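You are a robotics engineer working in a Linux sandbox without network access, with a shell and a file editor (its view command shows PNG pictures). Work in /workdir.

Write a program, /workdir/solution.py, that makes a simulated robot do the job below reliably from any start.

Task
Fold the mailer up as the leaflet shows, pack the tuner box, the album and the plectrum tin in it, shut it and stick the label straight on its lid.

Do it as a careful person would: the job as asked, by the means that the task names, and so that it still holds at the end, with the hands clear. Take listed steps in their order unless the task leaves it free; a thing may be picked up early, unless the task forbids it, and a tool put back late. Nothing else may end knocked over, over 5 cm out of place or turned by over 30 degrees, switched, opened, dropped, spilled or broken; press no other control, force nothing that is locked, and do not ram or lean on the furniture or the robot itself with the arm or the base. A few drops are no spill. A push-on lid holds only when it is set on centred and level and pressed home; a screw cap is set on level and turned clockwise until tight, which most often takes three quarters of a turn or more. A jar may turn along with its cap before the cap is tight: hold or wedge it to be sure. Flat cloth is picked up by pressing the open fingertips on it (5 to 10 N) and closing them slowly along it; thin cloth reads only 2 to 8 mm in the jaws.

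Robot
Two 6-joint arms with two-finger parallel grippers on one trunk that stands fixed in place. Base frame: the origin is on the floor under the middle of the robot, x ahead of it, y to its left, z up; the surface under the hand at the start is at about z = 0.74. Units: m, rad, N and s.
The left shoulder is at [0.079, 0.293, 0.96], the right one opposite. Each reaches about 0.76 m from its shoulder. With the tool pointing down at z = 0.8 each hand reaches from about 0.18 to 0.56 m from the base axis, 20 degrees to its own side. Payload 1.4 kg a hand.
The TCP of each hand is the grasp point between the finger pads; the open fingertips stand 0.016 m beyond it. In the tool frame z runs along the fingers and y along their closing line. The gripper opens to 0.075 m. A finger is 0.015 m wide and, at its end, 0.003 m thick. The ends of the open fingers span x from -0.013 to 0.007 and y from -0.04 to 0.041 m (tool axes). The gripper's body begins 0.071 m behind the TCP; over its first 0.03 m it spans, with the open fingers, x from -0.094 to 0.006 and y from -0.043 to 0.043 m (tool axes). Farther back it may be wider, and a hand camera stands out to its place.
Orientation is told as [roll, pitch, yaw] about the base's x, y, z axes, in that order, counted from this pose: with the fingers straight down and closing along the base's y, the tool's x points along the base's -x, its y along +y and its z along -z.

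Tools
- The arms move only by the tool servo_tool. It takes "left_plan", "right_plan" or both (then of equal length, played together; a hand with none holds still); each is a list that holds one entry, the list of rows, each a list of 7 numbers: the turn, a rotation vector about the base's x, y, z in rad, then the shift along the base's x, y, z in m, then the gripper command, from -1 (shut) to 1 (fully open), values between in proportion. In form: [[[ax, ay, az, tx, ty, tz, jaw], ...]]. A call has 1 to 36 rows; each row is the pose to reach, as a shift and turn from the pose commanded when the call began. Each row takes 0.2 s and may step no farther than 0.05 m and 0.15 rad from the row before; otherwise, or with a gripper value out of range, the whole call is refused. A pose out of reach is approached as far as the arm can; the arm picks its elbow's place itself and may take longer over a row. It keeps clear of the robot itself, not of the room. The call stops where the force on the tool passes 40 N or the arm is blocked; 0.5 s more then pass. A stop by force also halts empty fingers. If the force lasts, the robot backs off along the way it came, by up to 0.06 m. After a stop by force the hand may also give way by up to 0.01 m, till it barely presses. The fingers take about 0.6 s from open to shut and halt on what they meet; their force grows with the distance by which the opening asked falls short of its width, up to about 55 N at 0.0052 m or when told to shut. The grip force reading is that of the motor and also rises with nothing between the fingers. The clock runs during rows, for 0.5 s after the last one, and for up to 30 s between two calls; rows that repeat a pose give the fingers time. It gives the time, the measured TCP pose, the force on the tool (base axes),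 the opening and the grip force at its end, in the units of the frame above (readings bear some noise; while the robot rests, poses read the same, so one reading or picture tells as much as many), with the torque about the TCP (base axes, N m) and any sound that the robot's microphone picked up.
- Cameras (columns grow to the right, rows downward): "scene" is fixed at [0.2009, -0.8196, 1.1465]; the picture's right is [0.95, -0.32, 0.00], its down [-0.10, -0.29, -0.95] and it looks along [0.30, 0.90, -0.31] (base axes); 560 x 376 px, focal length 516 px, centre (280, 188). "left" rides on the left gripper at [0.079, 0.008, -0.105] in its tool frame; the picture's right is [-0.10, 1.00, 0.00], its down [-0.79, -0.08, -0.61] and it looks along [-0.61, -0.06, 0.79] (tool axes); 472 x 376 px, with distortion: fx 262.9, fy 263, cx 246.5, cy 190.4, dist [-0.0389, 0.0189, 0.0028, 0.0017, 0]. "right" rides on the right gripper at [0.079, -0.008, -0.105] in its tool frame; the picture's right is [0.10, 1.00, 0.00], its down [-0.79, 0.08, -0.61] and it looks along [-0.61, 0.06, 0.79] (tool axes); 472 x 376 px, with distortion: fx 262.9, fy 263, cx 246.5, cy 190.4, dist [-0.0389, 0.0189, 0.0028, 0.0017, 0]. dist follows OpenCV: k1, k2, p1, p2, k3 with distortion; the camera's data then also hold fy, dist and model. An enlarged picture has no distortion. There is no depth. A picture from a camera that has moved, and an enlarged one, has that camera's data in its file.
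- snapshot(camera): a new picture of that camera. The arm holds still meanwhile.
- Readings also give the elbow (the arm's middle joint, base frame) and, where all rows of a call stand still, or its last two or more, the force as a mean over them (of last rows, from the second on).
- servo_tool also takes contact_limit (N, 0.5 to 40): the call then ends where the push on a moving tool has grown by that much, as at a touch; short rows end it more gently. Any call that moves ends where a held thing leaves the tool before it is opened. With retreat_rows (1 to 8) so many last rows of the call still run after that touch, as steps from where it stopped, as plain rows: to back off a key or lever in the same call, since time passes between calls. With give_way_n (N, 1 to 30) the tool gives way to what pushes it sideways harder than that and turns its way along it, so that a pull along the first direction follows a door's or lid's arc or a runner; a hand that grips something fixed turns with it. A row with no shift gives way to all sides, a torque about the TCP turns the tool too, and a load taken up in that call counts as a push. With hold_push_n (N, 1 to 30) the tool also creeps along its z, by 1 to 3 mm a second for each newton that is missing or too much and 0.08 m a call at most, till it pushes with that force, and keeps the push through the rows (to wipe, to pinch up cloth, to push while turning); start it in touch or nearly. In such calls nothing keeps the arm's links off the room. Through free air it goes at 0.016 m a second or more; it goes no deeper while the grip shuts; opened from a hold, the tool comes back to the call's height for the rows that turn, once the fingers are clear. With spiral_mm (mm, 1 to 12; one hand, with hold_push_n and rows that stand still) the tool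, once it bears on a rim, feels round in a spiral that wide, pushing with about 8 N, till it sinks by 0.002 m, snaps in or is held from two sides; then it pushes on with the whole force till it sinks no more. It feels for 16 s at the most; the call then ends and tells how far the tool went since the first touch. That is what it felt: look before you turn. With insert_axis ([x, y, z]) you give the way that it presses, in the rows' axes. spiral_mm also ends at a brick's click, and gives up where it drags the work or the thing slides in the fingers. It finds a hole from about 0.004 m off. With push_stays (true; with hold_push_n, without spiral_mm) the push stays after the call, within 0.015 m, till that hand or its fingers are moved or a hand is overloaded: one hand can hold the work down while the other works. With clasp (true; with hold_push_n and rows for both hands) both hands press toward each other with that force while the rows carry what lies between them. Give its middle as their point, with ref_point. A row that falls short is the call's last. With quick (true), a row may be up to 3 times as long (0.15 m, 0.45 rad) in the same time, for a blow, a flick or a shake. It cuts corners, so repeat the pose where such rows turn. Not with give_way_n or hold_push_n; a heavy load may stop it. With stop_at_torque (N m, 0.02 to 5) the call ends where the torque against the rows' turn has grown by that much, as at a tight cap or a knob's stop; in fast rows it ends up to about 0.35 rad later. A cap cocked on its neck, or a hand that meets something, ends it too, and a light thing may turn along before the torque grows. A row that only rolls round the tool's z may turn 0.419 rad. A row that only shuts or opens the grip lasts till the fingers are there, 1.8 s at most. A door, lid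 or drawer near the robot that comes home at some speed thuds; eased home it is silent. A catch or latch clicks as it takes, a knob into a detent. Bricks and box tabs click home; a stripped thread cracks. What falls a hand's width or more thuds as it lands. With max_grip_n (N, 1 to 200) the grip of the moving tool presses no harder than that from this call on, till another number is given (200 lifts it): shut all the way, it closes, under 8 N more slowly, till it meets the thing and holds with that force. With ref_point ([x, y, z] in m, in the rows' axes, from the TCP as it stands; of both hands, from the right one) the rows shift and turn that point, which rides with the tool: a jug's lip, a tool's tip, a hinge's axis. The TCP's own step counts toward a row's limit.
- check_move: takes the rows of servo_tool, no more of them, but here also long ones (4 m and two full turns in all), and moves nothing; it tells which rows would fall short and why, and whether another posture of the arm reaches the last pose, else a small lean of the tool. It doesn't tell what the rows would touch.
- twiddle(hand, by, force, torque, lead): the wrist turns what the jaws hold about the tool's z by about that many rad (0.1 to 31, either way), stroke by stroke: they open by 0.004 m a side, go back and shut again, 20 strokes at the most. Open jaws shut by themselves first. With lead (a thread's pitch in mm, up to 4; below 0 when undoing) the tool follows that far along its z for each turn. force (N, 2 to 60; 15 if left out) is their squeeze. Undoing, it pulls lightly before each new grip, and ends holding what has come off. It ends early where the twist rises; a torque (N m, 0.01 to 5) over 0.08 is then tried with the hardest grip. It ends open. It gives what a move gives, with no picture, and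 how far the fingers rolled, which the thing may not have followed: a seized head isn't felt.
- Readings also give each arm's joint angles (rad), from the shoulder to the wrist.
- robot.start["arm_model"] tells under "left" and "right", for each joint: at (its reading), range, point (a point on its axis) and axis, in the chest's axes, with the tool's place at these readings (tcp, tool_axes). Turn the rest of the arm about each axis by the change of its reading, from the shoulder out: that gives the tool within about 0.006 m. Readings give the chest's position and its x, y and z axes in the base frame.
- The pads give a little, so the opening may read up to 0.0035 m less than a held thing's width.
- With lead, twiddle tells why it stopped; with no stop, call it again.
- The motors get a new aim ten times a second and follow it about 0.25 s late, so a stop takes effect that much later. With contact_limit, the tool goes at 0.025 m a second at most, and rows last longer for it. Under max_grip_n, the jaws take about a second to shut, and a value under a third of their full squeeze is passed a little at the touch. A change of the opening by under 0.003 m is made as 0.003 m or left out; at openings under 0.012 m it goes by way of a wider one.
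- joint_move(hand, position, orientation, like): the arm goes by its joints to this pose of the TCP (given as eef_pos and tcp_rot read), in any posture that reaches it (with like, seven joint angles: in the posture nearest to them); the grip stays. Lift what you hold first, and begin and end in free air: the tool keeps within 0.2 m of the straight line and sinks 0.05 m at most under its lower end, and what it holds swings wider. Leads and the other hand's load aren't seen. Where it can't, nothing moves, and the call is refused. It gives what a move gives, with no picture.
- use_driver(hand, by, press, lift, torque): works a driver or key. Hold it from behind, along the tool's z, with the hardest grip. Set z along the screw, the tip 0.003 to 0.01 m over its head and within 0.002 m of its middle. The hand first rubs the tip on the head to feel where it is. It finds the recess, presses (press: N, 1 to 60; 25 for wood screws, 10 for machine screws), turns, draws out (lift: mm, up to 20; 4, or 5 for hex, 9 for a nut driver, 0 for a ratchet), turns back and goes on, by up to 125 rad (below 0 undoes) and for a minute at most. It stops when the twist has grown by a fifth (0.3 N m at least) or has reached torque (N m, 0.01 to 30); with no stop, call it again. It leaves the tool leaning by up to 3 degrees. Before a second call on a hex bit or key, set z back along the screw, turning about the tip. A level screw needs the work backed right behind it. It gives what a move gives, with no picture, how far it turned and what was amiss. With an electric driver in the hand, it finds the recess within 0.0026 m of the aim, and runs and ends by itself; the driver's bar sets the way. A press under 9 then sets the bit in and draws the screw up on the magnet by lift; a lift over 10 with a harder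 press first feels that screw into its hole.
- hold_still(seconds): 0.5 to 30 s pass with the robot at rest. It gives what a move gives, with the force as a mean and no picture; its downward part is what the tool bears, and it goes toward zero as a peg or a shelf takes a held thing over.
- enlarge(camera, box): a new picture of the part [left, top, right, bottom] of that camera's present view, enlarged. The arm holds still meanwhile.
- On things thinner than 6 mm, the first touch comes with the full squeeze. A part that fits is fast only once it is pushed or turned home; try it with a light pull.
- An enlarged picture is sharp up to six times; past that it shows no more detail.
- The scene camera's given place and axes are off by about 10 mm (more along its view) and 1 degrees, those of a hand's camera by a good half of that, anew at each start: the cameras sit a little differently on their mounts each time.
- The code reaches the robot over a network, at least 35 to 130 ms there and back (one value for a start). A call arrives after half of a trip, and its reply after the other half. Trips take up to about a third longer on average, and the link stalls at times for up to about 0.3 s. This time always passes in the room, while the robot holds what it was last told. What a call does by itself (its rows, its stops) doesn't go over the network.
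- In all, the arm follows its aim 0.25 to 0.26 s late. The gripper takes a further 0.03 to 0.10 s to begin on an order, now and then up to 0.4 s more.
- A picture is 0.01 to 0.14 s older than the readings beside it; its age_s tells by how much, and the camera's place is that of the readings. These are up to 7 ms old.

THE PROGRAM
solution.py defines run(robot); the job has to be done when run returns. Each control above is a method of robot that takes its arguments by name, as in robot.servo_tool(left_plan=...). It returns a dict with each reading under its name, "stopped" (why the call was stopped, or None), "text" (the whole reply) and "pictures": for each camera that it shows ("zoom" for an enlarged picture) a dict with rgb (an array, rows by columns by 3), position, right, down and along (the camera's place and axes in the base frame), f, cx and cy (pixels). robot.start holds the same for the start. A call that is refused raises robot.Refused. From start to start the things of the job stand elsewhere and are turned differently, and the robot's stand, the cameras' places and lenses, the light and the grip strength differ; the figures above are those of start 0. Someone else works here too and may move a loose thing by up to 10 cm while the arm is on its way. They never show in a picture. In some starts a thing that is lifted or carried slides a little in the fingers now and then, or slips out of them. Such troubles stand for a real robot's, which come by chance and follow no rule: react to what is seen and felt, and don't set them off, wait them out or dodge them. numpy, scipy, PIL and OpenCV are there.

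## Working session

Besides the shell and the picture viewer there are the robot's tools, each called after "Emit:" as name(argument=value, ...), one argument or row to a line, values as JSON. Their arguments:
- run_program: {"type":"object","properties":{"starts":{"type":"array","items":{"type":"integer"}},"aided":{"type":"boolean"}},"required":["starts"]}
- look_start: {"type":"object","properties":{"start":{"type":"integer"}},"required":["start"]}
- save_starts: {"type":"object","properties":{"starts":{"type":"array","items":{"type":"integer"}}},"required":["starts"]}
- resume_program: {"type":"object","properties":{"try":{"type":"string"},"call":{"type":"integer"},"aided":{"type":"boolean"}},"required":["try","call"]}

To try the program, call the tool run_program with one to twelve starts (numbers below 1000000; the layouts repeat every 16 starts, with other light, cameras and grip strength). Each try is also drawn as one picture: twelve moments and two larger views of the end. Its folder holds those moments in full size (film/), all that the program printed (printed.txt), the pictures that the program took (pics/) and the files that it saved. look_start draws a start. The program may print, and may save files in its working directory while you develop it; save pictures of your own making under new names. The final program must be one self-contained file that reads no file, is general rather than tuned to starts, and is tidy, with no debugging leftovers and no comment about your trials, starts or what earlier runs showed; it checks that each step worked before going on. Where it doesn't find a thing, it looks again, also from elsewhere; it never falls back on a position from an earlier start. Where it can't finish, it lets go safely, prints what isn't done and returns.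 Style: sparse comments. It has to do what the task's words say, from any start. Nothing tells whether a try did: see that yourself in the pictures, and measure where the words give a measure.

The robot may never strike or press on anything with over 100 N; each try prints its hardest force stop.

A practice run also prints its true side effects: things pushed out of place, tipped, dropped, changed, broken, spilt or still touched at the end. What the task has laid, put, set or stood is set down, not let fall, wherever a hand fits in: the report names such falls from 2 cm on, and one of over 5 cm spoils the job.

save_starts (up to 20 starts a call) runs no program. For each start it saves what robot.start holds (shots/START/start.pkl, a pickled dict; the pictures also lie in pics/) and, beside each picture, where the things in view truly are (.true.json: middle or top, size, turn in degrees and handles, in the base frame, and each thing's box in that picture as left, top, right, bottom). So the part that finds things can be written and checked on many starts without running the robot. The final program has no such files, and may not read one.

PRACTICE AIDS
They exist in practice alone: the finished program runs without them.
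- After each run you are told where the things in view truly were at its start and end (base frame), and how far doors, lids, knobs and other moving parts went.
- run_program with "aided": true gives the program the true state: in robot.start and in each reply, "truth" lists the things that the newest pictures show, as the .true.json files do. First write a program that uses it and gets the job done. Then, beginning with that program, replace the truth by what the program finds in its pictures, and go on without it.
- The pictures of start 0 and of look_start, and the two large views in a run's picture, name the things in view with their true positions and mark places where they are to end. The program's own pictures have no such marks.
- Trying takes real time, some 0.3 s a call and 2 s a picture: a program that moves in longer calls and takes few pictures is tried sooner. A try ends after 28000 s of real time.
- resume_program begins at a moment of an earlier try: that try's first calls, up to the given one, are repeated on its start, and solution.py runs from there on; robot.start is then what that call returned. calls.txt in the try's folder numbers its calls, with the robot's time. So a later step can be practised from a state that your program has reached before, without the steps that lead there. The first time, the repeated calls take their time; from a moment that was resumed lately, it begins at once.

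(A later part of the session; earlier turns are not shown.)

```bash
cd /workdir; cat src/folds.py; cat tr.sh
```

```text
NAME = {1: "l", -1: "r"}
STEADY = 12.0  # N with which the mailer is held down by its front wall
FRONT = 87  # degrees; leaning in, the front wall would be in the way of the inner side walls


def radians(**angles):
    return {n: a * D for n, a in angles.items()}


class Folds(Hands):
    """How the hands go about each fold."""

    def prise_plan(self, arm, panel, edge, out, roll=44, lean=(0.1, 0), other=None):
        o, choices = self.way(*out), []
        pivot = app(self.frame(panel), [*edge, 0]) - 0.0705 * o
        pivot[2] = TABLE + THICK
        other = self.occupied(self.other(arm)) if other is None else other
        for s in (-1, 1):
            def aim(a, up=0.0):
                leans = [(Y * s, o * np.cos(a * D) + Z * np.sin(a * D), 30), (Z, self.way(*lean, -1), 3)]
                return Aim(pivot + up * Z, [0, -s * 0.0375, 0], leans, 0.075, -(0 if up else HOLD) * Z, self.things(), other, touch=not up)
            choices.append([aim(-2.3, 0.03), aim(-2.3), aim(roll / 2), aim(roll)])
        return self.plan(arm, choices, 4)

    def take_edge(self, plan):
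        """Stands one finger beyond a flat flap's crease and squeezes the other on its edge."""
        arm, far, offset = plan.arm, plan.aims[0].on, 0.0
        inward = unit(plan.poses[1][:3, :3] @ far * [1, 1, 0])
        for _ in range(4):
            self.land(arm, shift(self.approach(plan)[1], offset * inward))
            arm.lever = 0.4 * far
            self.move({arm: [Way(push=-HOLD * Z), Way(push=2.5 * inward - HOLD * Z)]})
            self.move({arm: Way(opening=0.0)}, hold=3, max_grip_n=10)
            if arm.width > 0.063:
                arm.rest()
                return
            offset += 0.003 if arm.width > 0.052 else -0.003
            self.leave_edge(arm)
        raise Failed("a flap's edge was not caught")

    def roll_edge(self, plan):
        """Rolls the hand about the standing finger, which lifts the edge."""
        arm, poses = plan.arm, plan.poses
        on = unit(plan.aims[0].on) * arm.width / 2
        pivot, arm.lever = app(arm.goal, on), 1.2 * on
        turns = [blend(poses[k], poses[k + 1], t)[:3, :3] for k in (1, 2) for t in (0.5, 1)]
        return [Way(pose(R, pivot - R @ on)) for R in turns]

    def leave_edge(self, arm):
        self.move({arm: Way(opening=0.075, push=NO_PUSH)}, max_grip_n=200)
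        arm.lever = np.zeros(3)
        arm.rest()
        self.move({arm: Way(shift(arm.goal, 0.03 * Z))})

    def hook(self, panel, edge, out, s, opening, keys, lean=(0.1, 0), other=NOTHING):
        """Aims for a finger that takes a raised flap by its edge and swings it up; shut fingers use their outside.

        A key is (hinge angles, how far the tip is past the edge, force along the flap, force across it, undercut)."""
        o, lean, aims = self.way(*out), self.way(*lean, -1), []
        for angles, depth, along, across, undercut in keys:
            T = self.frame(panel, **angles)
            by_tip = (o * np.cos(undercut * D) - Z * np.sin(undercut * D)) @ T[:3, :3] @ [*out, 0] < 0
            at, up = app(T, [*(np.array(edge) - depth * by_tip * np.array(out)), 0]), depth * (not by_tip)
            on = [0, s * (opening / 2 if opening else -0.003 - 0.19 * up), -up]
            tilt = (undercut + (0 if opening else 11)) * D
            leans = [(Y * s, o * np.cos(tilt) - Z * np.sin(tilt), ramp(T[2, 2], [0.3, 0.9], [8, 20])), (Z, lean, 4)]
            if not aims:
                aims = [Aim(at + 0.009 * o + up * Z, on, leans, opening, things=self.things(), other=other, touch=not up) for up in (0.035, 0)]
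            aims.append(Aim(at, on, leans, opening, T[:3, :3] @ [*(-along * np.array(out)), across], self.things([panel], **angles), other))
        return aims

    def pinch(self, panel, place, along, s, angles, opening=0.0, back=0.0, push=NO_PUSH, on=0, skip=(), firm=25, other=NOTHING, dip=0.0):
        """The aim for fingers astride a flap, pointing along it or dipping under it."""
        T = self.frame(panel, **angles)
        z = T[:3, :3] @ unit([*along, 0])
        z, normal = z * np.cos(dip) - T[:3, 2] * np.sin(dip), T[:3, 2] * np.cos(dip) + z * np.sin(dip)
        at = app(T, [*place, MID * (1 - abs(on)) - 0.02 * np.sin(dip)]) - back * z
        return Aim(at, [0, -on * s * opening / 2, 0], [(Y * s, normal, 25), (Z, z, firm)], opening, push, self.things([panel, *skip], **angles), other)

    def front_plan(self, arm, now, other=NOTHING):
        """Hooks the front wall up, takes it between the fingers and bends it over."""
        choices, v = [], 0.05 * arm.side
        for s in (-1, 1):
            keys = [(radians(front=a), ramp(a, [now, max(32, now + 5)], [min(0.0625 * np.sin(now * D), 0.02) + 0.001, 0.011]), ramp(a, [25, 60], [6.5, 1]),
                     ramp(a, [now, max(20, now + 5)], [0.5, 4.5]), 16)
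                    for a in np.maximum((now, now + 5, now / 2 + 18, 36, 48, 60, 74), now)]
            aims = self.hook("front", (-0.129, v), (-1, 0), s, 0.04, keys, other=other)
            grasp = ("front", (-0.1, v), (1, -0.62 * arm.side), -s)
            aims.append(self.pinch(*grasp, radians(front=78), 0.04, push=self.way(1, 0, 0.15) * 4, on=1))
            aims.append(self.pinch(*grasp, radians(front=78)))
            aims += [self.pinch(*grasp, radians(front=a), push=-8 * Z) for a in (92, 110, 125, 139, 152)]
            choices.append(aims)
        return self.plan(arm, choices, 5)

    def front_ear_plan(self, arm, other=NOTHING):
        """Takes a front ear by its edge and bends it round."""
        k, ear = arm.side, "fear_" + NAME[arm.side]
        grasp = (ear, (-0.099, k * 0.146), (1, 0), -k)
        now, front = self.degrees(ear), min(self.degrees("front"), 88)
        aims = [self.pinch(*grasp, {}, 0.035, back) for back in (0.05, 0.0)]
        aims += [self.pinch(*grasp, radians(**{ear: max(a, now)}, front=front), other=other) for a in (now, 20, 45, 70, 92, 112, 132, 152)]
        return self.plan(arm, [aims], 1)

    def slip_under(self, under, length):
        """The aims that bring a fingertip down on the table and along it to where `under` has it."""
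        under.at[2] = TABLE
        back = -length * unit(under.leans[1][1] * [1, 1, 0])
        return [Aim(under.at + back + up * Z, under.on, under.leans, under.opening, things=self.things(), touch=not up) for up in (0.035, 0)] + [under]

    def side_grip(self, panel, k, s, angles, place, slant, opening, force=(0, 0), dip=0, on=0):
        """The aim for fingers astride a flap of the back wall or lid; force is (along the back wall, across it)."""
        push = self.frame("back", **angles)[:3, :3] @ [-force[0], 0, force[1]]
        along = (np.sin(slant * D), -k * np.cos(slant * D))
        return self.pinch(panel, (place[0], k * place[1]), along, s, angles, opening, push=push, on=on, firm=6 if opening else 20, dip=dip * D)

    def back_plan(self, arm):
        """Slides a finger under a lid wing, swings lid and back wall up, takes the wing and bends them over."""
        k, wing, choices = arm.side, "wing_" + NAME[arm.side], []
        for s in (-1, 1):
            def aim(a, place, slant, dip=0, opening=0.024, force=(0, 2.5), bent=8, on=1):
                return self.side_grip(wing, k, s, radians(back=a, lid=min(a, 2), **{wing: bent}), place, slant, opening, force, dip, on)
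            aims = self.slip_under(aim(0, (0.187, 0.107), 30, 36, 0.05, (0, 0), 0), 0.06)
            aims += [aim(*key) for key in ((14, (0.187, 0.106), 30, 28, 0.045), (23, (0.185, 0.105), 28, 18, 0.035), (35, (0.182, 0.105), 20, 10, 0.03),
                                           (48, (0.18, 0.106), 5, 3), (65, (0.178, 0.109), -18), (85, (0.176, 0.113), -32), (105, (0.176, 0.116), -32))]
            aims += [aim(105, (0.176, 0.118), -32, 0, 0.0, (4, 2.2), bent, 0) for bent in (5, -24)]
            aims += [aim(a, (0.176, 0.118), -32, 0, 0.0, (ramp(a, [105, 145], [7, 5]), ramp(a, [120, 150], [2.2, 8])), 0, 0) for a in (105, 120, 132, 142, 151)]
            aims.append(aim(90, (0.176, 0.118), -32, 0, 0.0, (0, 0), 0, 0))
            choices.append(aims)
        return self.plan(arm, choices, 4)

    def back_ear_plan(self, arm, other=NOTHING):
        """Pushes a back ear round with the shut fingertips."""
        k, ear = arm.side, "bear_" + NAME[arm.side]
        now, aims = self.degrees(ear), []
        for a, away, up in ((now, 0.016, 0.03), (now, 0.016, 0), (now, 0, 0), *[(a, 0, 0) for a in range(19, 160, 14) if a > now + 8]):
            angles = radians(**{ear: a})
            T = self.frame(ear, **angles)
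            n, out = T[:3, 2], k * T[:3, 1]
            lean = self.way(ramp(a, [15, 120], [0, 0.55]), -k * ramp(a, [40, 140], [0.85, 0.3]), -1)
            camera = self.way(-1, -k * ramp(a, [15, 110], [0, 1.2]))
            aims.append(Aim(app(T, [0.1, k * 0.146, -0.005 - away]) + up * unit(Z + out), leans=[(Z, lean, 6), (X, unit(camera - lean * (camera @ lean)), 3)],
                            push=n * 1.2 * (not away), things=self.things(**angles), other=other, touch=not away, room=0.008 if away else 0.025))
        return self.plan(arm, [aims], 3)

    def upright_plan(self, arm):
        """Takes a lid wing and brings the back wall upright."""
        k, wing, choices = arm.side, "wing_" + NAME[arm.side], []
        now = self.degrees("back")
        for s, slant in ((-1, -30), (1, -30), (-1, -55), (1, -55)):
            def aim(a, opening, back=0.0, force=0):
                place = 0.195 - back * np.sin(slant * D), 0.124 + back * np.cos(slant * D)
                return self.side_grip(wing, k, s, radians(back=a), place, slant, opening, (force, 0))
            choices.append([aim(now, 0.045, 0.06), aim(now, 0.045), aim(now, 0), aim((now + 94) / 2, 0, force=4), aim(94, 0, force=5), aim(88, 0.06), aim(88, 0.06, 0.06)])
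        return self.plan(arm, choices, 4)

    def steady_plan(self, arm, other=NOTHING):
        """Takes the front wall, stands it upright and holds the mailer down by it."""
        choices = []
        for s in (-1, 1):
            for v, slant in ((0.04, 0.6), (0.055, 0.3)):
                def aim(angles, opening=0.0, back=0.0, **more):
                    return self.pinch("front", (-0.101, v * arm.side), (1, -slant * arm.side), s, angles, opening, back, firm=12, other=other, **more)
                choices.append([aim({}, 0.04, 0.06), aim({}, 0.04), aim({}), aim(radians(front=FRONT), push=-STEADY * Z)])
        return self.plan(arm, choices, 20)

    def side_plan(self, arm, begun):
        """Pushes a side wall up from below, rolls its inner half over and squeezes it home between the fingers."""
        k, n, choices = arm.side, NAME[arm.side], []
        outer, top, inner = "outer_" + n, "top_" + n, "inner_" + n
        o, lean = self.way(0, k), self.way(0.2, 0, -1)

        def shape(a, b):
            bent = ramp(b, [0, 26, 113, 135, 180], [0, 13, 100, 92, 90])
            return radians(back=88, **{outer: a, top: bent, inner: b - bent})
        for s in (-1, 1):
            def aim(at, tilt, things, opening=0.0, push=NO_PUSH, face=0.003, up=0.0, touch=True):
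                leans = [(Y * s, o * np.cos(tilt * D) - Z * np.sin(tilt * D), 20), (Z, lean, 3)]
                return Aim(at, [0, -s * (opening / 2 + face + 0.19 * up), -up], leans, opening, push, things, touch=touch)

            def rest(a, b):
                return self.things([outer, top, inner, "fear_" + n, "bear_" + n], **shape(a, b))
            aims = [aim(self.spot(-0.03, k * 0.262, 0.045), 42, self.things(back=88 * D), touch=False)]
            aims += [aim(self.spot(-0.03, k * v, 0.008), 42, rest(0, 0)) for v in (0.254, 0.225)]
            for a, tilt, up, opening in ((12, 42, 0.018, 0), (26, 42, 0.018, 0), (42, 40, 0.018, 0), (58, 34, 0, 0), (74, 28, 0, 0.012), (89, 24, 0, 0.026)):
                T = self.frame(inner, **shape(a, 12))
                at = app(T, [ramp(a, [20, 90], [-0.03, -0.01]), k * (0.241 if up else 0.223), 0])
                aims.append(aim(at, tilt, rest(a, 12), opening, 1.6 * T[:3, 2] - ramp(a, [12, 58], [2, 0]) * k * T[:3, 1], up=up))
            for b, r, tilt, spare, force in ((26, 41, 24, 0.016, 3), (38, 36, 25, 0.016, 3), (50, 31, 27, 0.016, 4), (63, 27, 30, 0.012, 5), (76, 24, 28, 0.006, 6),
                                             (90, 23, 23, 0.003, 7), (103, 23, 19, 0.002, 7), (115, 23, 16, 0.002, 7), (119, 33, 14, 0.001, 6), (124, 44, 11, 0, 4),
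                                             (137, 44, 7, -0.001, 3), (150, 45, 3, 0, 2), (160, 45, 0, 0, 0), (180, 44, 0, -0.01, 0), (180, 50, 0, -0.01, 18)):
                at = app(self.frame(inner, **shape(90, b)), [-0.008, k * (0.178 + r / 1000), 0])
                opening = max(((self.spot(0, k * 0.1095) - at) @ o + spare) / np.cos(tilt * D), 0)
                push = -force * unit(Z + ramp(b, [26, 90], [1.2, 0]) * o)
                aims.append(aim(at, tilt, rest(90, b), opening, push, ramp(b, [76, 105, 160, 180], [0.003, 0, 0, 0.005])))
            if begun:
                aims[:15] = [aim(self.spot(-0.008, k * v, z), 35, rest(90, 180), 0.06, face=0) for v, z in ((0.18, 0.11), (0.18, 0.074), (0.061, 0.08))]
            choices.append(aims)
        return self.plan(arm, choices, 5)

    def tuck_plan(self, arm):
        """Takes the tuck flap from the side and rolls it over, with the lid leaning back."""
        k = arm.side
        grasp = ("tuck", (0.294, k * 0.068), (-0.24, -k * 0.97), -k)
        aims = [self.pinch(*grasp, {}, 0.04, back) for back in (0.06, 0.0)] + [self.pinch(*grasp, {})]
        aims += [self.pinch(*grasp, radians(tuck=a, lid=lid), firm=15) for a, lid in ((28, 0), (54, -3), (78, -8), (100, -13), (116, -18), (130, -24))]
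        return self.plan(arm, [aims + [self.pinch(*grasp, radians(tuck=66, lid=-4), 0.024, back, firm=15) for back in (0, 0.06)]], 2)

    def wing_plan(self, arm):
        """One finger pushes a lid wing round; the other passes behind the lid, and they crimp the crease."""
        k, wing, choices = arm.side, "wing_" + NAME[arm.side], []
        T = self.frame("lid")
        R = T[:3, :3]
        keys = [(0, 0.056, 0.19, -0.018, 0.05, 0), (0, 0.056, 0.141, -0.018, 0.05, 0)]
        for a in (0, 18, 36, 54, 72, 90, 108, 126):
            c, n = np.cos(a * D), np.sin(a * D)
            give = ramp(a, [0, 18, 54, 90, 126], [-0.003, 0.01, 0.01, 0.006, 0])  # the lid yields to the push
            keys.append((a, 0.056, 0.1005 + 0.041 * c + 0.0015 * n, 0.041 * n - 0.0015 * c + give,
                         ramp(a, [54, 72, 108, 126], [0.05, 0.064, 0.06, 0.044]), ramp(a, [54, 90], [4.2, 3.5])))
        keys += [(142, 0.06, 0.058, 0.029, 0.033, 2), (148, 0.064, 0.038, 0.029, 0.031, 0), (162, 0.064, 0.038, 0.019, 0.0205, 0), (95, 0.064, 0.15, 0.05, 0.07, 0)]
        for s in (-1, 1):
            aims = []
            for a, height, v, ahead, opening, force in keys:
                leans = [(Y * s, R[:, 2], 20), (Z, R @ [-0.57, -k * 0.82, 0], 8)]
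                push = force * R @ [0, -k * np.sin(min(a, 100) * D), np.cos(min(a, 100) * D)]
                things = self.things([wing] * bool(v < 0.145) + ["lid"] * (a > 100), **radians(**{wing: a}))
                aims.append(Aim(app(T, [0.1295 + height, k * v, MID + ahead]), [0, s * opening / 2, 0], leans, opening, push, things))
            choices.append(aims)
        return self.plan(arm, choices, 4)

    def cage_plan(self, arm, keys, other=NOTHING):
        """Fingers from above astride the tuck's crease, one on the tuck and one on the lid.

        A key is (lid and tuck angles, each tip's mm from the crease, opening in mm or 0 for both to touch, tilt, N down, N back)."""
        choices = []
        for s in (-1, 1):
            aims = []
            for lid, tuck, r, reach, opening, tilt, down, back in keys[:1] + keys:
                angles = radians(lid=lid, tuck=tuck)
                front = app(self.frame("tuck", **angles), [0.259 + r / 1000, 0, 0])
                rear = app(self.frame("lid", **angles), [0.259 - reach / 1000, 0, 0])
                across = self.way(np.cos(tilt * D), 0, np.sin(tilt * D)) if opening else unit(rear - front)
                width = opening / 1000 or np.linalg.norm(rear - front)
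                at = (front + across * width / 2 if r else rear - across * width / 2) + 0.03 * Z * (not aims)
                leans = [(Y * s, across, 25), (Z, unit(np.cross(self.way(0, 1), across) - 0.45 * self.way(0, arm.side)), 5)]
                push = self.way(1, 0) * back - down * Z
                aims.append(Aim(at, leans=leans, opening=width, push=push, things=self.things(["lid", "tuck"], **angles), other=other))
            choices.append(aims)
        return self.plan(arm, choices, 4)

    def crimp_plan(self, arm):
        """Presses the tuck down along the lid and squeezes their crease."""
        now = self.degrees("tuck")
        return self.cage_plan(arm, [(0, now, 24, 0, 40, 0, 0, 0), (2, max(now, 86), 24, 0, 38, 0, 3, 0), (3, 105, 27, 0, 36, 0, 4, 0), (2, 122, 30, 0, 32, 0, 4, 0),
                                    (0, 138, 31, 0, 26, 0, 2, 0), (0, 155, 32, 0, 18, 0, 0, 0), (0, 100, 38, 0, 52, 0, 0, 0), (0, 45, 48, 0, 52, 0, 0, 0)])

    def close_plan(self, arm, other=NOTHING):
        """Rides the tuck's crease down, squeezes the tuck in behind the front wall and presses the lid home."""
        lid, tuck = self.degrees("lid"), self.degrees("tuck")
        keys = [(13, 90, 20, 0, 34, 0, 4.5, 0), (25, 90, 21, 0, 32, 0, 3.5, 0), (38, 92, 26, 17, 0, 0, 3, 0), (47, 104, 34, 32, 0, 0, 3, 0.5),
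                (54, 114, 41, 44, 0, 0, 3, 1), (61, 116, 42, 50, 0, 0, 3, 1.5), (69, 112, 32, 50, 0, 0, 3, 1.5), (76, 105, 20, 50, 0, 0, 3, 1.5),
                (78, 100, 0, 50, 70, 12, 3, 0.5), (85, 95, 0, 50, 70, 8, 4, 0.5), (92, 88, 0, 50, 70, 5, 8, 0)]
        start = [(lid, tuck, 20, 0, 36, 0, 0, 0), (lid + 3, tuck + 3, 20, 0, 36, 0, 3, 0)]
        return self.cage_plan(arm, start + [key for key in keys if key[0] > lid + 6], other)

    def stop_plan(self, arm, other=NOTHING):
        """Stands the fingertips on the table and slides them up to the back wall."""
        leans = [(Z, self.way(-0.35, -0.65 * arm.side, -0.7), 3)]
        down, near = [Aim(self.spot(u, 0.01 * arm.side), leans=leans, push=-10 * Z, things=self.things(), other=other, room=0.008) for u in (0.082, 0.072)]
        above = Aim(down.at + self.way(0.3, 0, 1) * 0.035, leans=leans, things=self.things(), touch=False, room=0.01)
        return self.plan(arm, [[above, down, near]], 8)
#!/bin/bash
# tr.sh run from to hand keys : compact trace
python3 - "$@" <<'E'
import sys,re,glob
r,a,b,h=sys.argv[1:5]; keys=sys.argv[5].split(',') if len(sys.argv)>5 else []
f=glob.glob('/workdir/runs/%s/trace.txt'%r)[0]
for l in open(f):
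    n,s=l.split()[:2]
    if int(a)<=int(n)<=int(b) and s in h:
        d=eval(l[l.index('{'):].replace('np.float64','')); t=re.sub(r'(cmd|q) \[[^]]*\] ?','',l[:l.index('{')]); t=re.sub(r'\s+',' ',t).replace('[ ','[').replace('. ',' ').replace('.]',']')
        print(t,' '.join('%s=%s'%(k,d[k]) for k in keys if k in d))
E
```

```bash
cd /workdir; grep -A14 "== 9 " runs/095_start70/log.txt | cut -c1-200; ./tr.sh 095_start70 390 428 lr box,outer_r,top_r,inner_r,front | cut -c1-230
```

```text
== 9 lock the left side | call 380 t 878 | (0.354 0.014 -1)
    sight 391 r 0.5 [ -2.1 -14.2  -2.1]
  FAILED: a side wall didn't click home
  look 428 3 share 0.70 moved [ 3. 12.] -0.1 err [0.  2.1] 0.3 top_l 88/93.2(0.8) inner_l 92/86.1(0.0) outer_r 15/None(0.6) top_r 0/61.1(0.3) inner_r 66/3.9(0.8)
    plan side_plan r 0 [ 4  4  4  4  4  4  3  2  2  2  2  2  3  2  3  2  2  1  1  0  0  0  1 18]
    sight 432 l 0.43 [ 2.1 -6.1 -4.1]
    sight 440 r 0.44 [-9.1 -1.3 -2.1]
  FAILED: a side wall was missed
  look 460 3 share 0.72 moved [7. 4.] 0.3 err [1.2 1. ] 0.5 top_l 88/93.1(0.7) inner_l 92/86.2(0.0) outer_r 15/None(0.4) top_r 0/None(0.3) inner_r 66/3.8(0.8)
  look 471 3 share 0.65 moved [-5.  7.] -0.1 err [-0.6  1.2] 0.6 top_r 0/60.9(0.2) inner_r 66/3.8(0.9)
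  look 477 3 share 0.70 moved [ 2. -1.] -0.6 err [0.7 0. ] -0.0 front 89/None(0.8) top_l 88/93.1(0.8) inner_l 91/86.3(0.0) top_r 0/60.8(0.3) inner_r 66/3.8(0.8)
    plan side_plan r 0 [ 5  5  5  5  4  4  3  2  2  1  2  2  3  3  5  4  3  2  1  0  0  0  1 13]
    sight 481 l 0.44 [-3.5 -4.  -3.6]
    sight 489 r 0.5 [-5.4 -1.6 -1.7]
  FAILED: a side wall was missed
390 r goal [-29.9 -267.2 43 ] at [-29.1 -266.6 42.3] push [0 0 0] F [-0.3 -0.3 -1.6] w 0.0  box=[0.3, -9.7, -0.7, 0.0] front=89.3
392 r goal [-30.1 -257.1 3.9] at [-32.8 -257.3 0.5] push [0 0 0] F [-1.1 1.3 1.2] w 0.0  box=[1.9, 3.8, -0.7, 0.0] front=89.3
392 l goal [-65.2 51.6 33.7] at [-65.7 51.3 33.5] push [0 0 -12] F [1.4 0.9 11.9] w 0.0022  box=[1.9, 3.8, -0.7, 0.0] front=89.3
393 l goal [-62.6 55.1 47.1] at [-68.9 57.5 44.6] push [0 0 0] F [0.1 0.8 -2.3] w 0.0022  box=[-5.1, 5.7, -1.7, 5.0] front=89.3
394 r goal [-30 -228.1 3.9] at [-30.3 -231 0.9] push [0 0 0] F [-2.4 -0.7 0.6] w 0.0  box=[-5.1, 4.7, -1.7, 5.0] front=89.3
395 l goal [-65.2 51.6 33.7] at [-70.6 54 34.1] push [0 0 -12] F [0.8 7.1 22.7] w 0.0022  box=[-5.1, 5.7, -0.7, 0.0] outer_r=8.4 top_r=6.9 inner_r=6.3 front=90.7
395 r goal [-26.9 -228.5 21.2] at [-29.1 -228 22.2] push [0 2.5 0.6] F [2 -3.4 -1.7] w 0.0  box=[-5.1, 5.7, -0.7, 0.0] outer_r=8.4 top_r=6.9 inner_r=6.3 front=90.7
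397 r goal [-8.1 -94.3 23.3] at [-19.4 -146.2 18.6] push [0 0 -2] F [-0.5 -10 9 ] w 0.0331  box=[1.1, 2.3, -0.5, 0.0] outer_r=23.7 top_r=63.1 inner_r=9.1 front=90.5
397 l goal [-60.3 48.9 33.7] at [-65.5 49.4 33.6] push [0 0 -12] F [-0.7 4.5 22.2] w 0.0022  box=[1.1, 2.3, -0.5, 0.0] outer_r=23.7 top_r=63.1 inner_r=9.1 front=90.5
398 r goal [-8 -97.8 20.6] at [-19.5 -145.8 21.7] push [0 0 0] F [-2.1 -8.1 8.4] w 0.0274  box=[1.1, 2.3, -0.5, 0.0] outer_r=27.2 top_r=75.1 inner_r=2.4 front=90.5
398 l goal [-60.3 48.9 33.7] at [-65.5 49.3 33.6] push [0 0 -12] F [-0.4 6.2 24 ] w 0.0022  box=[1.1, 2.3, -0.5, 0.0] outer_r=27.2 top_r=75.1 inner_r=2.4 front=90.5
399 r goal [-8.1 -105.5 18.6] at [-19.6 -146 29.1] push [0 0 0] F [-3.4 -5.9 21.3] w 0.0166  box=[1.1, 2.3, -0.5, 0.0] outer_r=34.0 top_r=82.5 inner_r=-1.4 front=90.4
399 l goal [-60.3 48.9 33.7] at [-65.4 49.3 33.6] push [0 0 -12] F [-1 5.1 24.7] w 0.0022  box=[1.1, 2.3, -0.5, 0.0] outer_r=34.0 top_r=82.5 inner_r=-1.4 front=90.4
400 r goal [-8.1 -105.5 18.6] at [-19.6 -146.2 29.1] push [0 0 0] F [-2.6 -4.9 19.8] w 0.0163  box=[1.1, 2.3, -0.5, 0.0] outer_r=34.0 top_r=82.4 inner_r=-1.4 front=90.4
401 r goal [-8.1 -105.5 22.6] at [-20.1 -141.2 38.8] push [0 0 0] F [-3.9 -6.4 14.7] w 0.0096  box=[1.1, 2.3, -0.5, 0.0] outer_r=45.9 top_r=65.3 inner_r=-3.9 front=90.4
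402 r goal [-8.1 -105.5 22.6] at [-20.1 -141.4 38.9] push [0 0 0] F [-1.2 -3.9 11.7] w 0.0103  box=[1.1, 2.3, -0.5, 0.0] outer_r=45.4 top_r=62.5 front=90.5
403 r goal [-8.3 -105.4 12.9] at [-19.8 -160.6 6.5] push [0 0 -10] F [0.5 -8.6 9.9] w 0.0065  box=[1.1, 2.3, -0.5, 0.0] top_r=104.3 inner_r=5.3 front=90.6
404 r goal [-8.3 -105.4 12.9] at [-20.7 -162.4 5.3] push [0 0 0] F [0.2 -9 1.9] w 0.0029  box=[1.1, 2.3, -0.5, 0.0] top_r=103.5 inner_r=4.9 front=90.6
405 r goal [-20.7 -162.4 5.3] at [-21.9 -167.5 4.7] push [0 0 0] F [0.8 0.9 1.3] w 0.0199  box=[1.1, 2.3, 0.5, 0.0] top_r=81.1 inner_r=7.1 front=90.6
406 r goal [-20.7 -162.4 5.3] at [-21.6 -168.3 5 ] push [0 0 0] F [1.7 0.5 1.5] w 0.0022  box=[1.1, 2.3, -0.5, 0.0] top_r=90.3 inner_r=6.2 front=90.6
407 r goal [-20.7 -166.4 6 ] at [-20.9 -166.1 6 ] push [0 0 -10] F [-1.3 -0.3 12.8] w 0.0022  box=[1.1, 2.3, -0.5, 0.0] top_r=99.3 inner_r=5.8 front=90.6
408 r goal [-20.7 -162.4 5.3] at [-23.6 -172.9 6.8] push [0 0 0] F [0.7 -0.9 0.2] w 0.0202  box=[1.1, 2.3, 0.5, 0.0] outer_r=1.6 top_r=75.8 inner_r=5.9 front=90.6
409 r goal [-20.7 -162.4 5.3] at [-23.3 -167.7 6.2] push [0 0 0] F [1.2 0.5 0.9] w 0.0022  box=[1.1, 1.3, 0.5, 0.0] outer_r=2.1 top_r=88.8 inner_r=4.9 front=90.6
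410 r goal [-20.7 -167.6 6.3] at [-21.6 -167 5.3] push [0 0 -10] F [-3.2 -1.4 12 ] w 0.0022  box=[1.1, 1.3, 0.5, 0.0] top_r=103.2 inner_r=5.0 front=90.6
411 r goal [-20.7 -162.4 5.3] at [-24.6 -173.5 6.3] push [0 0 0] F [1.4 0.1 -0.6] w 0.0202  box=[1.1, 1.3, 0.5, 0.0] outer_r=1.3 top_r=76.1 inner_r=5.8 front=90.6
412 r goal [-20.7 -162.4 5.3] at [-23.8 -167.6 6.1] push [0 0 0] F [1.5 0 0.4] w 0.0022  box=[1.1, 1.3, 0.5, 0.0] outer_r=2.0 top_r=89.0 inner_r=5.1 front=90.6
413 r goal [-20.7 -168.8 6.7] at [-22.5 -166.9 5.1] push [0 0 -10] F [-2.6 -1 12.4] w 0.0022  box=[1.1, 1.3, 0.5, 0.0] top_r=105.1 inner_r=5.6 front=90.6
414 r goal [-20.7 -162.4 5.3] at [-25 -173.4 5.8] push [0 0 0] F [1.8 -1.2 -0.4] w 0.0202  box=[1.1, 1.3, 0.5, 0.0] top_r=76.9 inner_r=5.8 front=90.7
415 r goal [-20.7 -162.4 5.3] at [-24.4 -167.9 5.4] push [0 0 0] F [0.8 0.8 0.5] w 0.0022  box=[1.1, 1.3, 0.5, 0.0] outer_r=1.2 top_r=89.6 inner_r=5.1 front=90.7
416 r goal [-20.7 -169.6 7 ] at [-22.9 -166.7 5.2] push [0 0 -10] F [-3 -1.3 12.2] w 0.0022  box=[1.1, 1.3, 0.5, 0.0] top_r=107.3 inner_r=5.5 front=90.6
417 r goal [-20.7 -162.4 5.3] at [-25 -174.5 5.1] push [0 0 0] F [0.6 -0.5 1.4] w 0.0202  box=[1.1, 1.3, 0.5, 0.0] top_r=76.8 inner_r=5.7 front=90.7
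418 l goal [-60.3 48.9 33.7] at [-66.2 48.7 32.1] push [0 0 0] F [-1.5 4.3 10.4] w 0.0022  box=[1.1, 1.3, 0.5, 0.0] top_r=79.2 inner_r=5.5 front=90.7
419 l goal [-66.2 48.7 32.1] at [-66 49.5 31.7] push [0 0 0] F [-0.4 -0.3 -1.2] w 0.03  box=[1.0, 4.3, 0.5, 0.0] top_r=78.3 inner_r=5.3 front=90.7
420 l goal [-66.3 71.7 84.8] at [-59.2 65.6 92.2] push [0 0 0] F [-0.7 -0.4 -1.6] w 0.03  box=[1.0, 4.3, 0.5, 0.0] top_r=78.2 inner_r=5.3 front=90.7
421 r goal [-20.7 -162.4 5.3] at [-24.3 -167.6 4.8] push [0 0 0] F [1.1 1.3 -0.6] w 0.0202  box=[1.0, 4.3, 0.5, 0.0] top_r=78.2 inner_r=5.3 front=90.7
422 r goal [-24.3 -167.6 4.8] at [-23.1 -168.7 5.9] push [0 0 0] F [-0.3 0.2 0.3] w 0.0403  box=[3.0, 10.3, -0.5, 0.0] top_r=66.3 inner_r=3.9 front=90.7
423 r goal [-36.7 -164 62.6] at [-25.9 -159.3 69.5] push [0 0 0] F [-0.4 -0.6 -0.6] w 0.0403  box=[3.0, 10.3, -0.5, 0.0] outer_r=12.2 top_r=61.1 inner_r=3.9 front=90.7
424 l goal [-63.6 219.9 380.5] at [-68.2 220.2 382.9] push [0 0 0] F [-0.3 -0.4 -1.6] w 0.03  box=[3.0, 10.3, -0.5, 0.0] outer_r=12.2 top_r=61.1 inner_r=3.9 front=90.7
425 r goal [-54 -233.6 380.5] at [-56.9 -235.5 383.3] push [0 0 0] F [-0.5 0.6 -1.5] w 0.0403  box=[3.0, 10.3, -0.5, 0.0] top_r=61.1 inner_r=3.9
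```

```bash
cd /workdir; grep -A14 "== 9 " runs/095_start71/log.txt | cut -c1-200; ./tr.sh 095_start71 420 458 lr box,outer_r,top_r,inner_r,front | cut -c1-230
```

```text
== 9 lock the left side | call 410 t 942 | (0.366 0.029 -2)
    sight 422 r 0.57 [-8.  -9.6  0.3]
  FAILED: a side wall didn't click home
  look 458 3 share 0.68 moved [6. 9.] 1.9 err [1.9 5.8] -0.3 top_l 88/92.4(0.9) inner_l 91/86.9(0.9) outer_r 0/None(0.4) top_r 39/None(0.9) inner_r 90/38.0(0.2) fear_r 76/86.1(0.2)
    sight 462 l 0.51 [-4.6 -9.4 -3.3]
  FAILED: a side wall was missed
  look 489 3 share 0.64 moved [5. 3.] 0.3 err [2.5 4.4] 0.3 top_l 88/92.3(0.9) inner_l 91/87.1(0.9) outer_r 0/None(0.1) top_r 39/None(0.9) inner_r 85/37.0(0.3) fear_r 77/86.2(0.2)
  look 500 3 share 0.64 moved [-0.  7.] -0.1 err [-0.2  5.1] -0.1 top_r 39/84.5(0.9) inner_r 85/37.0(0.4) fear_r 77/86.1(0.3)
  look 506 3 share 0.67 moved [ 2. -1.] -0.2 err [1.8 4. ] 0.7 front 89/None(0.9) top_l 88/92.2(0.9) inner_l 91/87.1(0.9) inner_r 85/37.0(0.3) fear_r 77/86.1(0.2)
    sight 510 l 0.44 [-4.2 -6.6 -3.1]
    sight 518 r 0.52 [-6.2 -3.6  0.8]
  FAILED: a side wall was missed
  look 538 3 share 0.69 moved [7. 7.] -0.2 err [2.2 6.7] -0.1 top_l 88/92.1(0.9) inner_l 91/87.3(0.9) outer_r -3/None(0.4) top_r 34/None(0.8) inner_r 93/37.4(0.4) fear_r 77/86.1(0.2)
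    sight 541 l 0.5 [ -4.1 -12.   -3.1]
    sight 549 r 0.57 [-6.7  1.8  2.5]
420 r goal [-29.7 -265.1 43 ] at [-27.6 -265.6 42.6] push [0 0 0] F [-0.1 0.1 -1.8] w 0.0  box=[-2.8, -8.8, -0.4, 0.0] front=89.0
421 r goal [-29.7 -265.1 43 ] at [-27 -264.6 43.8] push [0 0 0] F [-0.2 -0.3 -0.8] w 0.0  box=[-2.8, -8.8, -0.4, 0.0] front=89.0
423 r goal [-30.4 -256.5 6.4] at [-31.1 -256.4 4.5] push [0 0 0] F [-1.2 -0.2 1.4] w 0.0  box=[3.0, 1.3, -0.2, 0.0] front=89.0
423 l goal [-63 49.4 36.1] at [-63.5 49.2 36.1] push [0 0 -12] F [1 -0.3 10.5] w 0.0023  box=[3.0, 1.3, -0.2, 0.0] front=89.0
424 l goal [-60.1 53.1 49.5] at [-64.2 56.8 45.8] push [0 0 0] F [-1.4 -0 -1.3] w 0.0023  box=[-0.2, 6.2, -1.2, 5.0] front=89.0
425 r goal [-30.3 -227.5 6.3] at [-31.5 -227.2 4.4] push [0 0 0] F [-1.9 -0.3 2.3] w 0.0  box=[-1.2, 5.2, -1.2, 5.0] front=89.0
426 l goal [-63 49.4 36.1] at [-66.9 51.6 36.3] push [0 0 -12] F [1.9 3.8 15.5] w 0.0023  box=[-2.1, 3.2, -1.2, 0.0] outer_r=10.2 top_r=6.6 inner_r=6.0 front=89.4
426 r goal [-27.7 -227.8 23.6] at [-32.3 -226.2 23.9] push [-0 2.5 0.6] F [2.2 -2.1 -2.3] w 0.0  box=[-2.1, 3.2, -1.2, 0.0] outer_r=10.2 top_r=6.6 inner_r=6.0 front=89.4
428 r goal [-8.4 -93.6 25.7] at [-19.9 -104.7 20.3] push [0 0 -2] F [-1.8 -3.4 2.8] w 0.0323  box=[3.7, 0.3, 0.2, 0.0] outer_r=2.3 top_r=156.5 inner_r=8.0 front=88.9
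428 l goal [-59.5 47 36.1] at [-63.2 48 35.9] push [0 0 -12] F [0.7 -0 14.8] w 0.0023  box=[3.7, 0.3, 0.2, 0.0] outer_r=2.3 top_r=156.5 inner_r=8.0 front=88.9
429 r goal [-8.3 -97.2 23 ] at [-19.3 -104.8 20 ] push [0 0 0] F [-1.9 -3.4 1.3] w 0.0254  box=[3.7, 0.3, 0.2, 0.0] top_r=156.7 inner_r=7.9 front=89.0
429 l goal [-59.5 47 36.1] at [-63.2 48 35.9] push [0 0 -12] F [1.2 1 15.5] w 0.0023  box=[3.7, 0.3, 0.2, 0.0] top_r=156.7 inner_r=7.9 front=89.0
430 r goal [-8.4 -104.9 21 ] at [-16.8 -107.5 26.4] push [0 0 0] F [-3.1 4.7 11.1] w 0.0099  box=[3.7, 0.3, 0.2, 2.0] outer_r=-7.9 top_r=136.4 inner_r=30.8 front=88.2
430 l goal [-59.5 47 36.1] at [-63.5 48.8 37.6] push [0 0 -12] F [-2.2 3 18.8] w 0.0023  box=[3.7, 0.3, 0.2, 2.0] outer_r=-7.9 top_r=136.4 inner_r=30.8 front=88.2
431 r goal [-8.4 -104.9 21 ] at [-17 -107 26] push [0 0 0] F [-2.3 5 8.8] w 0.009  box=[3.7, 0.3, 0.2, 2.0] outer_r=-7.3 top_r=130.0 inner_r=38.2 front=88.3
432 r goal [-8.4 -104.9 21 ] at [-17 -106.4 24.5] push [0 0 0] F [-1.8 3.4 6.7] w 0.0097  box=[3.7, 0.3, 0.2, 1.0] outer_r=-5.3 top_r=127.6 inner_r=41.1 front=88.3
433 r goal [-8.6 -104.9 15 ] at [-16.4 -104.8 20.4] push [0 0 -10] F [-2.4 -0.7 17.2] w 0.0088  box=[3.7, 0.3, 0.2, 0.0] top_r=108.6 inner_r=61.7 front=88.9
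434 r goal [-8.6 -104.9 15 ] at [-16.8 -105.9 19.5] push [0 0 0] F [-1.7 -0.5 5 ] w 0.0073  box=[3.7, 0.3, 0.2, 0.0] top_r=108.7 inner_r=62.1 front=89.0
435 r goal [-16.8 -105.9 19.5] at [-17.7 -103.4 17.2] push [0 0 0] F [1.2 1.3 1.4] w 0.0202  box=[3.7, 0.3, 0.2, 0.0] top_r=123.5 inner_r=49.3 front=89.0
436 r goal [-16.8 -105.9 19.5] at [-17.5 -103 18.4] push [0 0 0] F [1.9 -0.3 2.2] w 0.0023  box=[3.7, 0.3, 0.2, 0.0] top_r=103.4 inner_r=70.9 front=88.8
437 r goal [-16.8 -110 20 ] at [-18.2 -103.2 19.1] push [0 0 -10] F [-0.4 -12.9 12.8] w 0.0057  box=[3.7, 0.3, 0.2, 1.0] outer_r=-2.3 top_r=105.6 inner_r=69.5 front=90.5
438 r goal [-16.8 -105.9 19.5] at [-18.5 -108.1 18.2] push [0 0 0] F [1.3 1.3 0.2] w 0.0199  box=[3.7, 0.3, 0.2, 0.0] top_r=117.8 inner_r=53.7 front=89.8
439 r goal [-16.8 -105.9 19.5] at [-17.9 -103.7 20.1] push [0 0 0] F [0.4 -0.2 0.2] w 0.0021  box=[3.7, 0.3, 0.2, 0.0] top_r=106.1 inner_r=66.7 front=89.4
440 r goal [-16.8 -111.3 20.2] at [-17.2 -103.7 20.3] push [0 0 -10] F [-1.7 -11.6 13.3] w 0.008  box=[3.7, 1.2, 1.2, 1.0] outer_r=-2.2 top_r=103.9 inner_r=69.8 front=91.2
441 r goal [-16.8 -105.9 19.5] at [-18 -108.5 20.1] push [0 0 0] F [2 2.1 1.3] w 0.0202  box=[3.7, 1.2, 1.2, 0.0] top_r=115.3 inner_r=53.6 front=90.1
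442 r goal [-16.8 -105.9 19.5] at [-17.6 -103 22 ] push [0 0 0] F [2.6 0.3 1.2] w 0.0021  box=[4.7, 1.3, 1.2, 0.0] top_r=106.2 inner_r=64.5 front=89.8
443 r goal [-16.8 -112.5 20.6] at [-16.2 -103.5 21.9] push [0 0 -10] F [-1.2 -11.4 13.9] w 0.0101  box=[4.6, 3.3, 1.2, 0.0] outer_r=-1.1 top_r=103.2 inner_r=68.2 front=91.2
444 r goal [-16.8 -105.9 19.5] at [-16.5 -109.8 21.9] push [0 0 0] F [1.1 1.3 2 ] w 0.0202  box=[4.6, 3.3, 2.2, 0.0] top_r=113.2 inner_r=52.7 front=90.3
445 r goal [-16.8 -105.9 19.5] at [-16.3 -102.6 24.8] push [0 0 0] F [0.3 0.1 2.4] w 0.0021  box=[5.6, 2.3, 2.2, 0.0] top_r=109.7 inner_r=58.1 front=90.1
446 r goal [-16.8 -113.2 20.9] at [-16 -103.4 24.3] push [0 0 -10] F [-1.7 -10.2 14.9] w 0.0111  box=[5.6, 3.3, 2.2, 0.0] top_r=103.3 inner_r=65.1 front=91.2
447 r goal [-16.8 -105.9 19.5] at [-17 -109.7 22.6] push [0 0 0] F [1.5 0.4 0.4] w 0.0202  box=[5.6, 3.3, 2.2, 0.0] top_r=112.1 inner_r=53.5 front=90.5
448 l goal [-59.5 47 36.1] at [-63.1 48.6 33.9] push [0 0 0] F [-0.7 0.4 4.9] w 0.0023  box=[5.6, 3.3, 2.2, 0.0] top_r=112.4 inner_r=53.5 front=90.4
449 l goal [-63.1 48.6 33.9] at [-62.6 48.8 33.7] push [0 0 0] F [0.1 -0.2 -0.3] w 0.0302  box=[5.6, 3.3, 2.2, 0.0] top_r=112.4 inner_r=53.5 front=90.4
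450 l goal [-64.2 72.7 85.9] at [-54.8 68.9 92.2] push [0 0 0] F [-0.9 0.2 -1.1] w 0.0302  box=[5.6, 3.3, 2.2, 0.0] top_r=112.5 inner_r=53.5 front=90.4
451 r goal [-16.8 -105.9 19.5] at [-17.3 -109.1 22.3] push [0 0 0] F [0.9 1.6 0.3] w 0.0202  box=[5.6, 3.3, 2.2, 0.0] top_r=112.5 inner_r=53.5 front=90.4
452 r goal [-17.3 -109.1 22.3] at [-17.1 -107.2 22.3] push [0 0 0] F [0.2 0.1 0.3] w 0.0401  box=[5.6, 2.3, 2.2, 0.0] top_r=112.6 inner_r=50.5 front=90.4
453 r goal [-29.8 -107.8 80.3] at [-22.8 -101.4 86.7] push [0 0 0] F [-0.8 0.3 -0.6] w 0.0401  box=[4.6, 3.3, 2.2, 0.0] outer_r=2.3 inner_r=38.0 front=90.4
454 l goal [-79.8 209.2 380.3] at [-82.1 208.8 384.8] push [0 0 0] F [-1.1 -0.4 -1.3] w 0.0302  box=[4.6, 3.3, 2.2, 0.0] outer_r=2.3 top_r=87.2 inner_r=38.0 front=90.4
455 r goal [-39 -242.5 380.3] at [-42.5 -243.8 382.2] push [0 0 0] F [-0.8 0.7 -1.9] w 0.0401  box=[4.6, 3.3, 2.2, 0.0] inner_r=38.0
```

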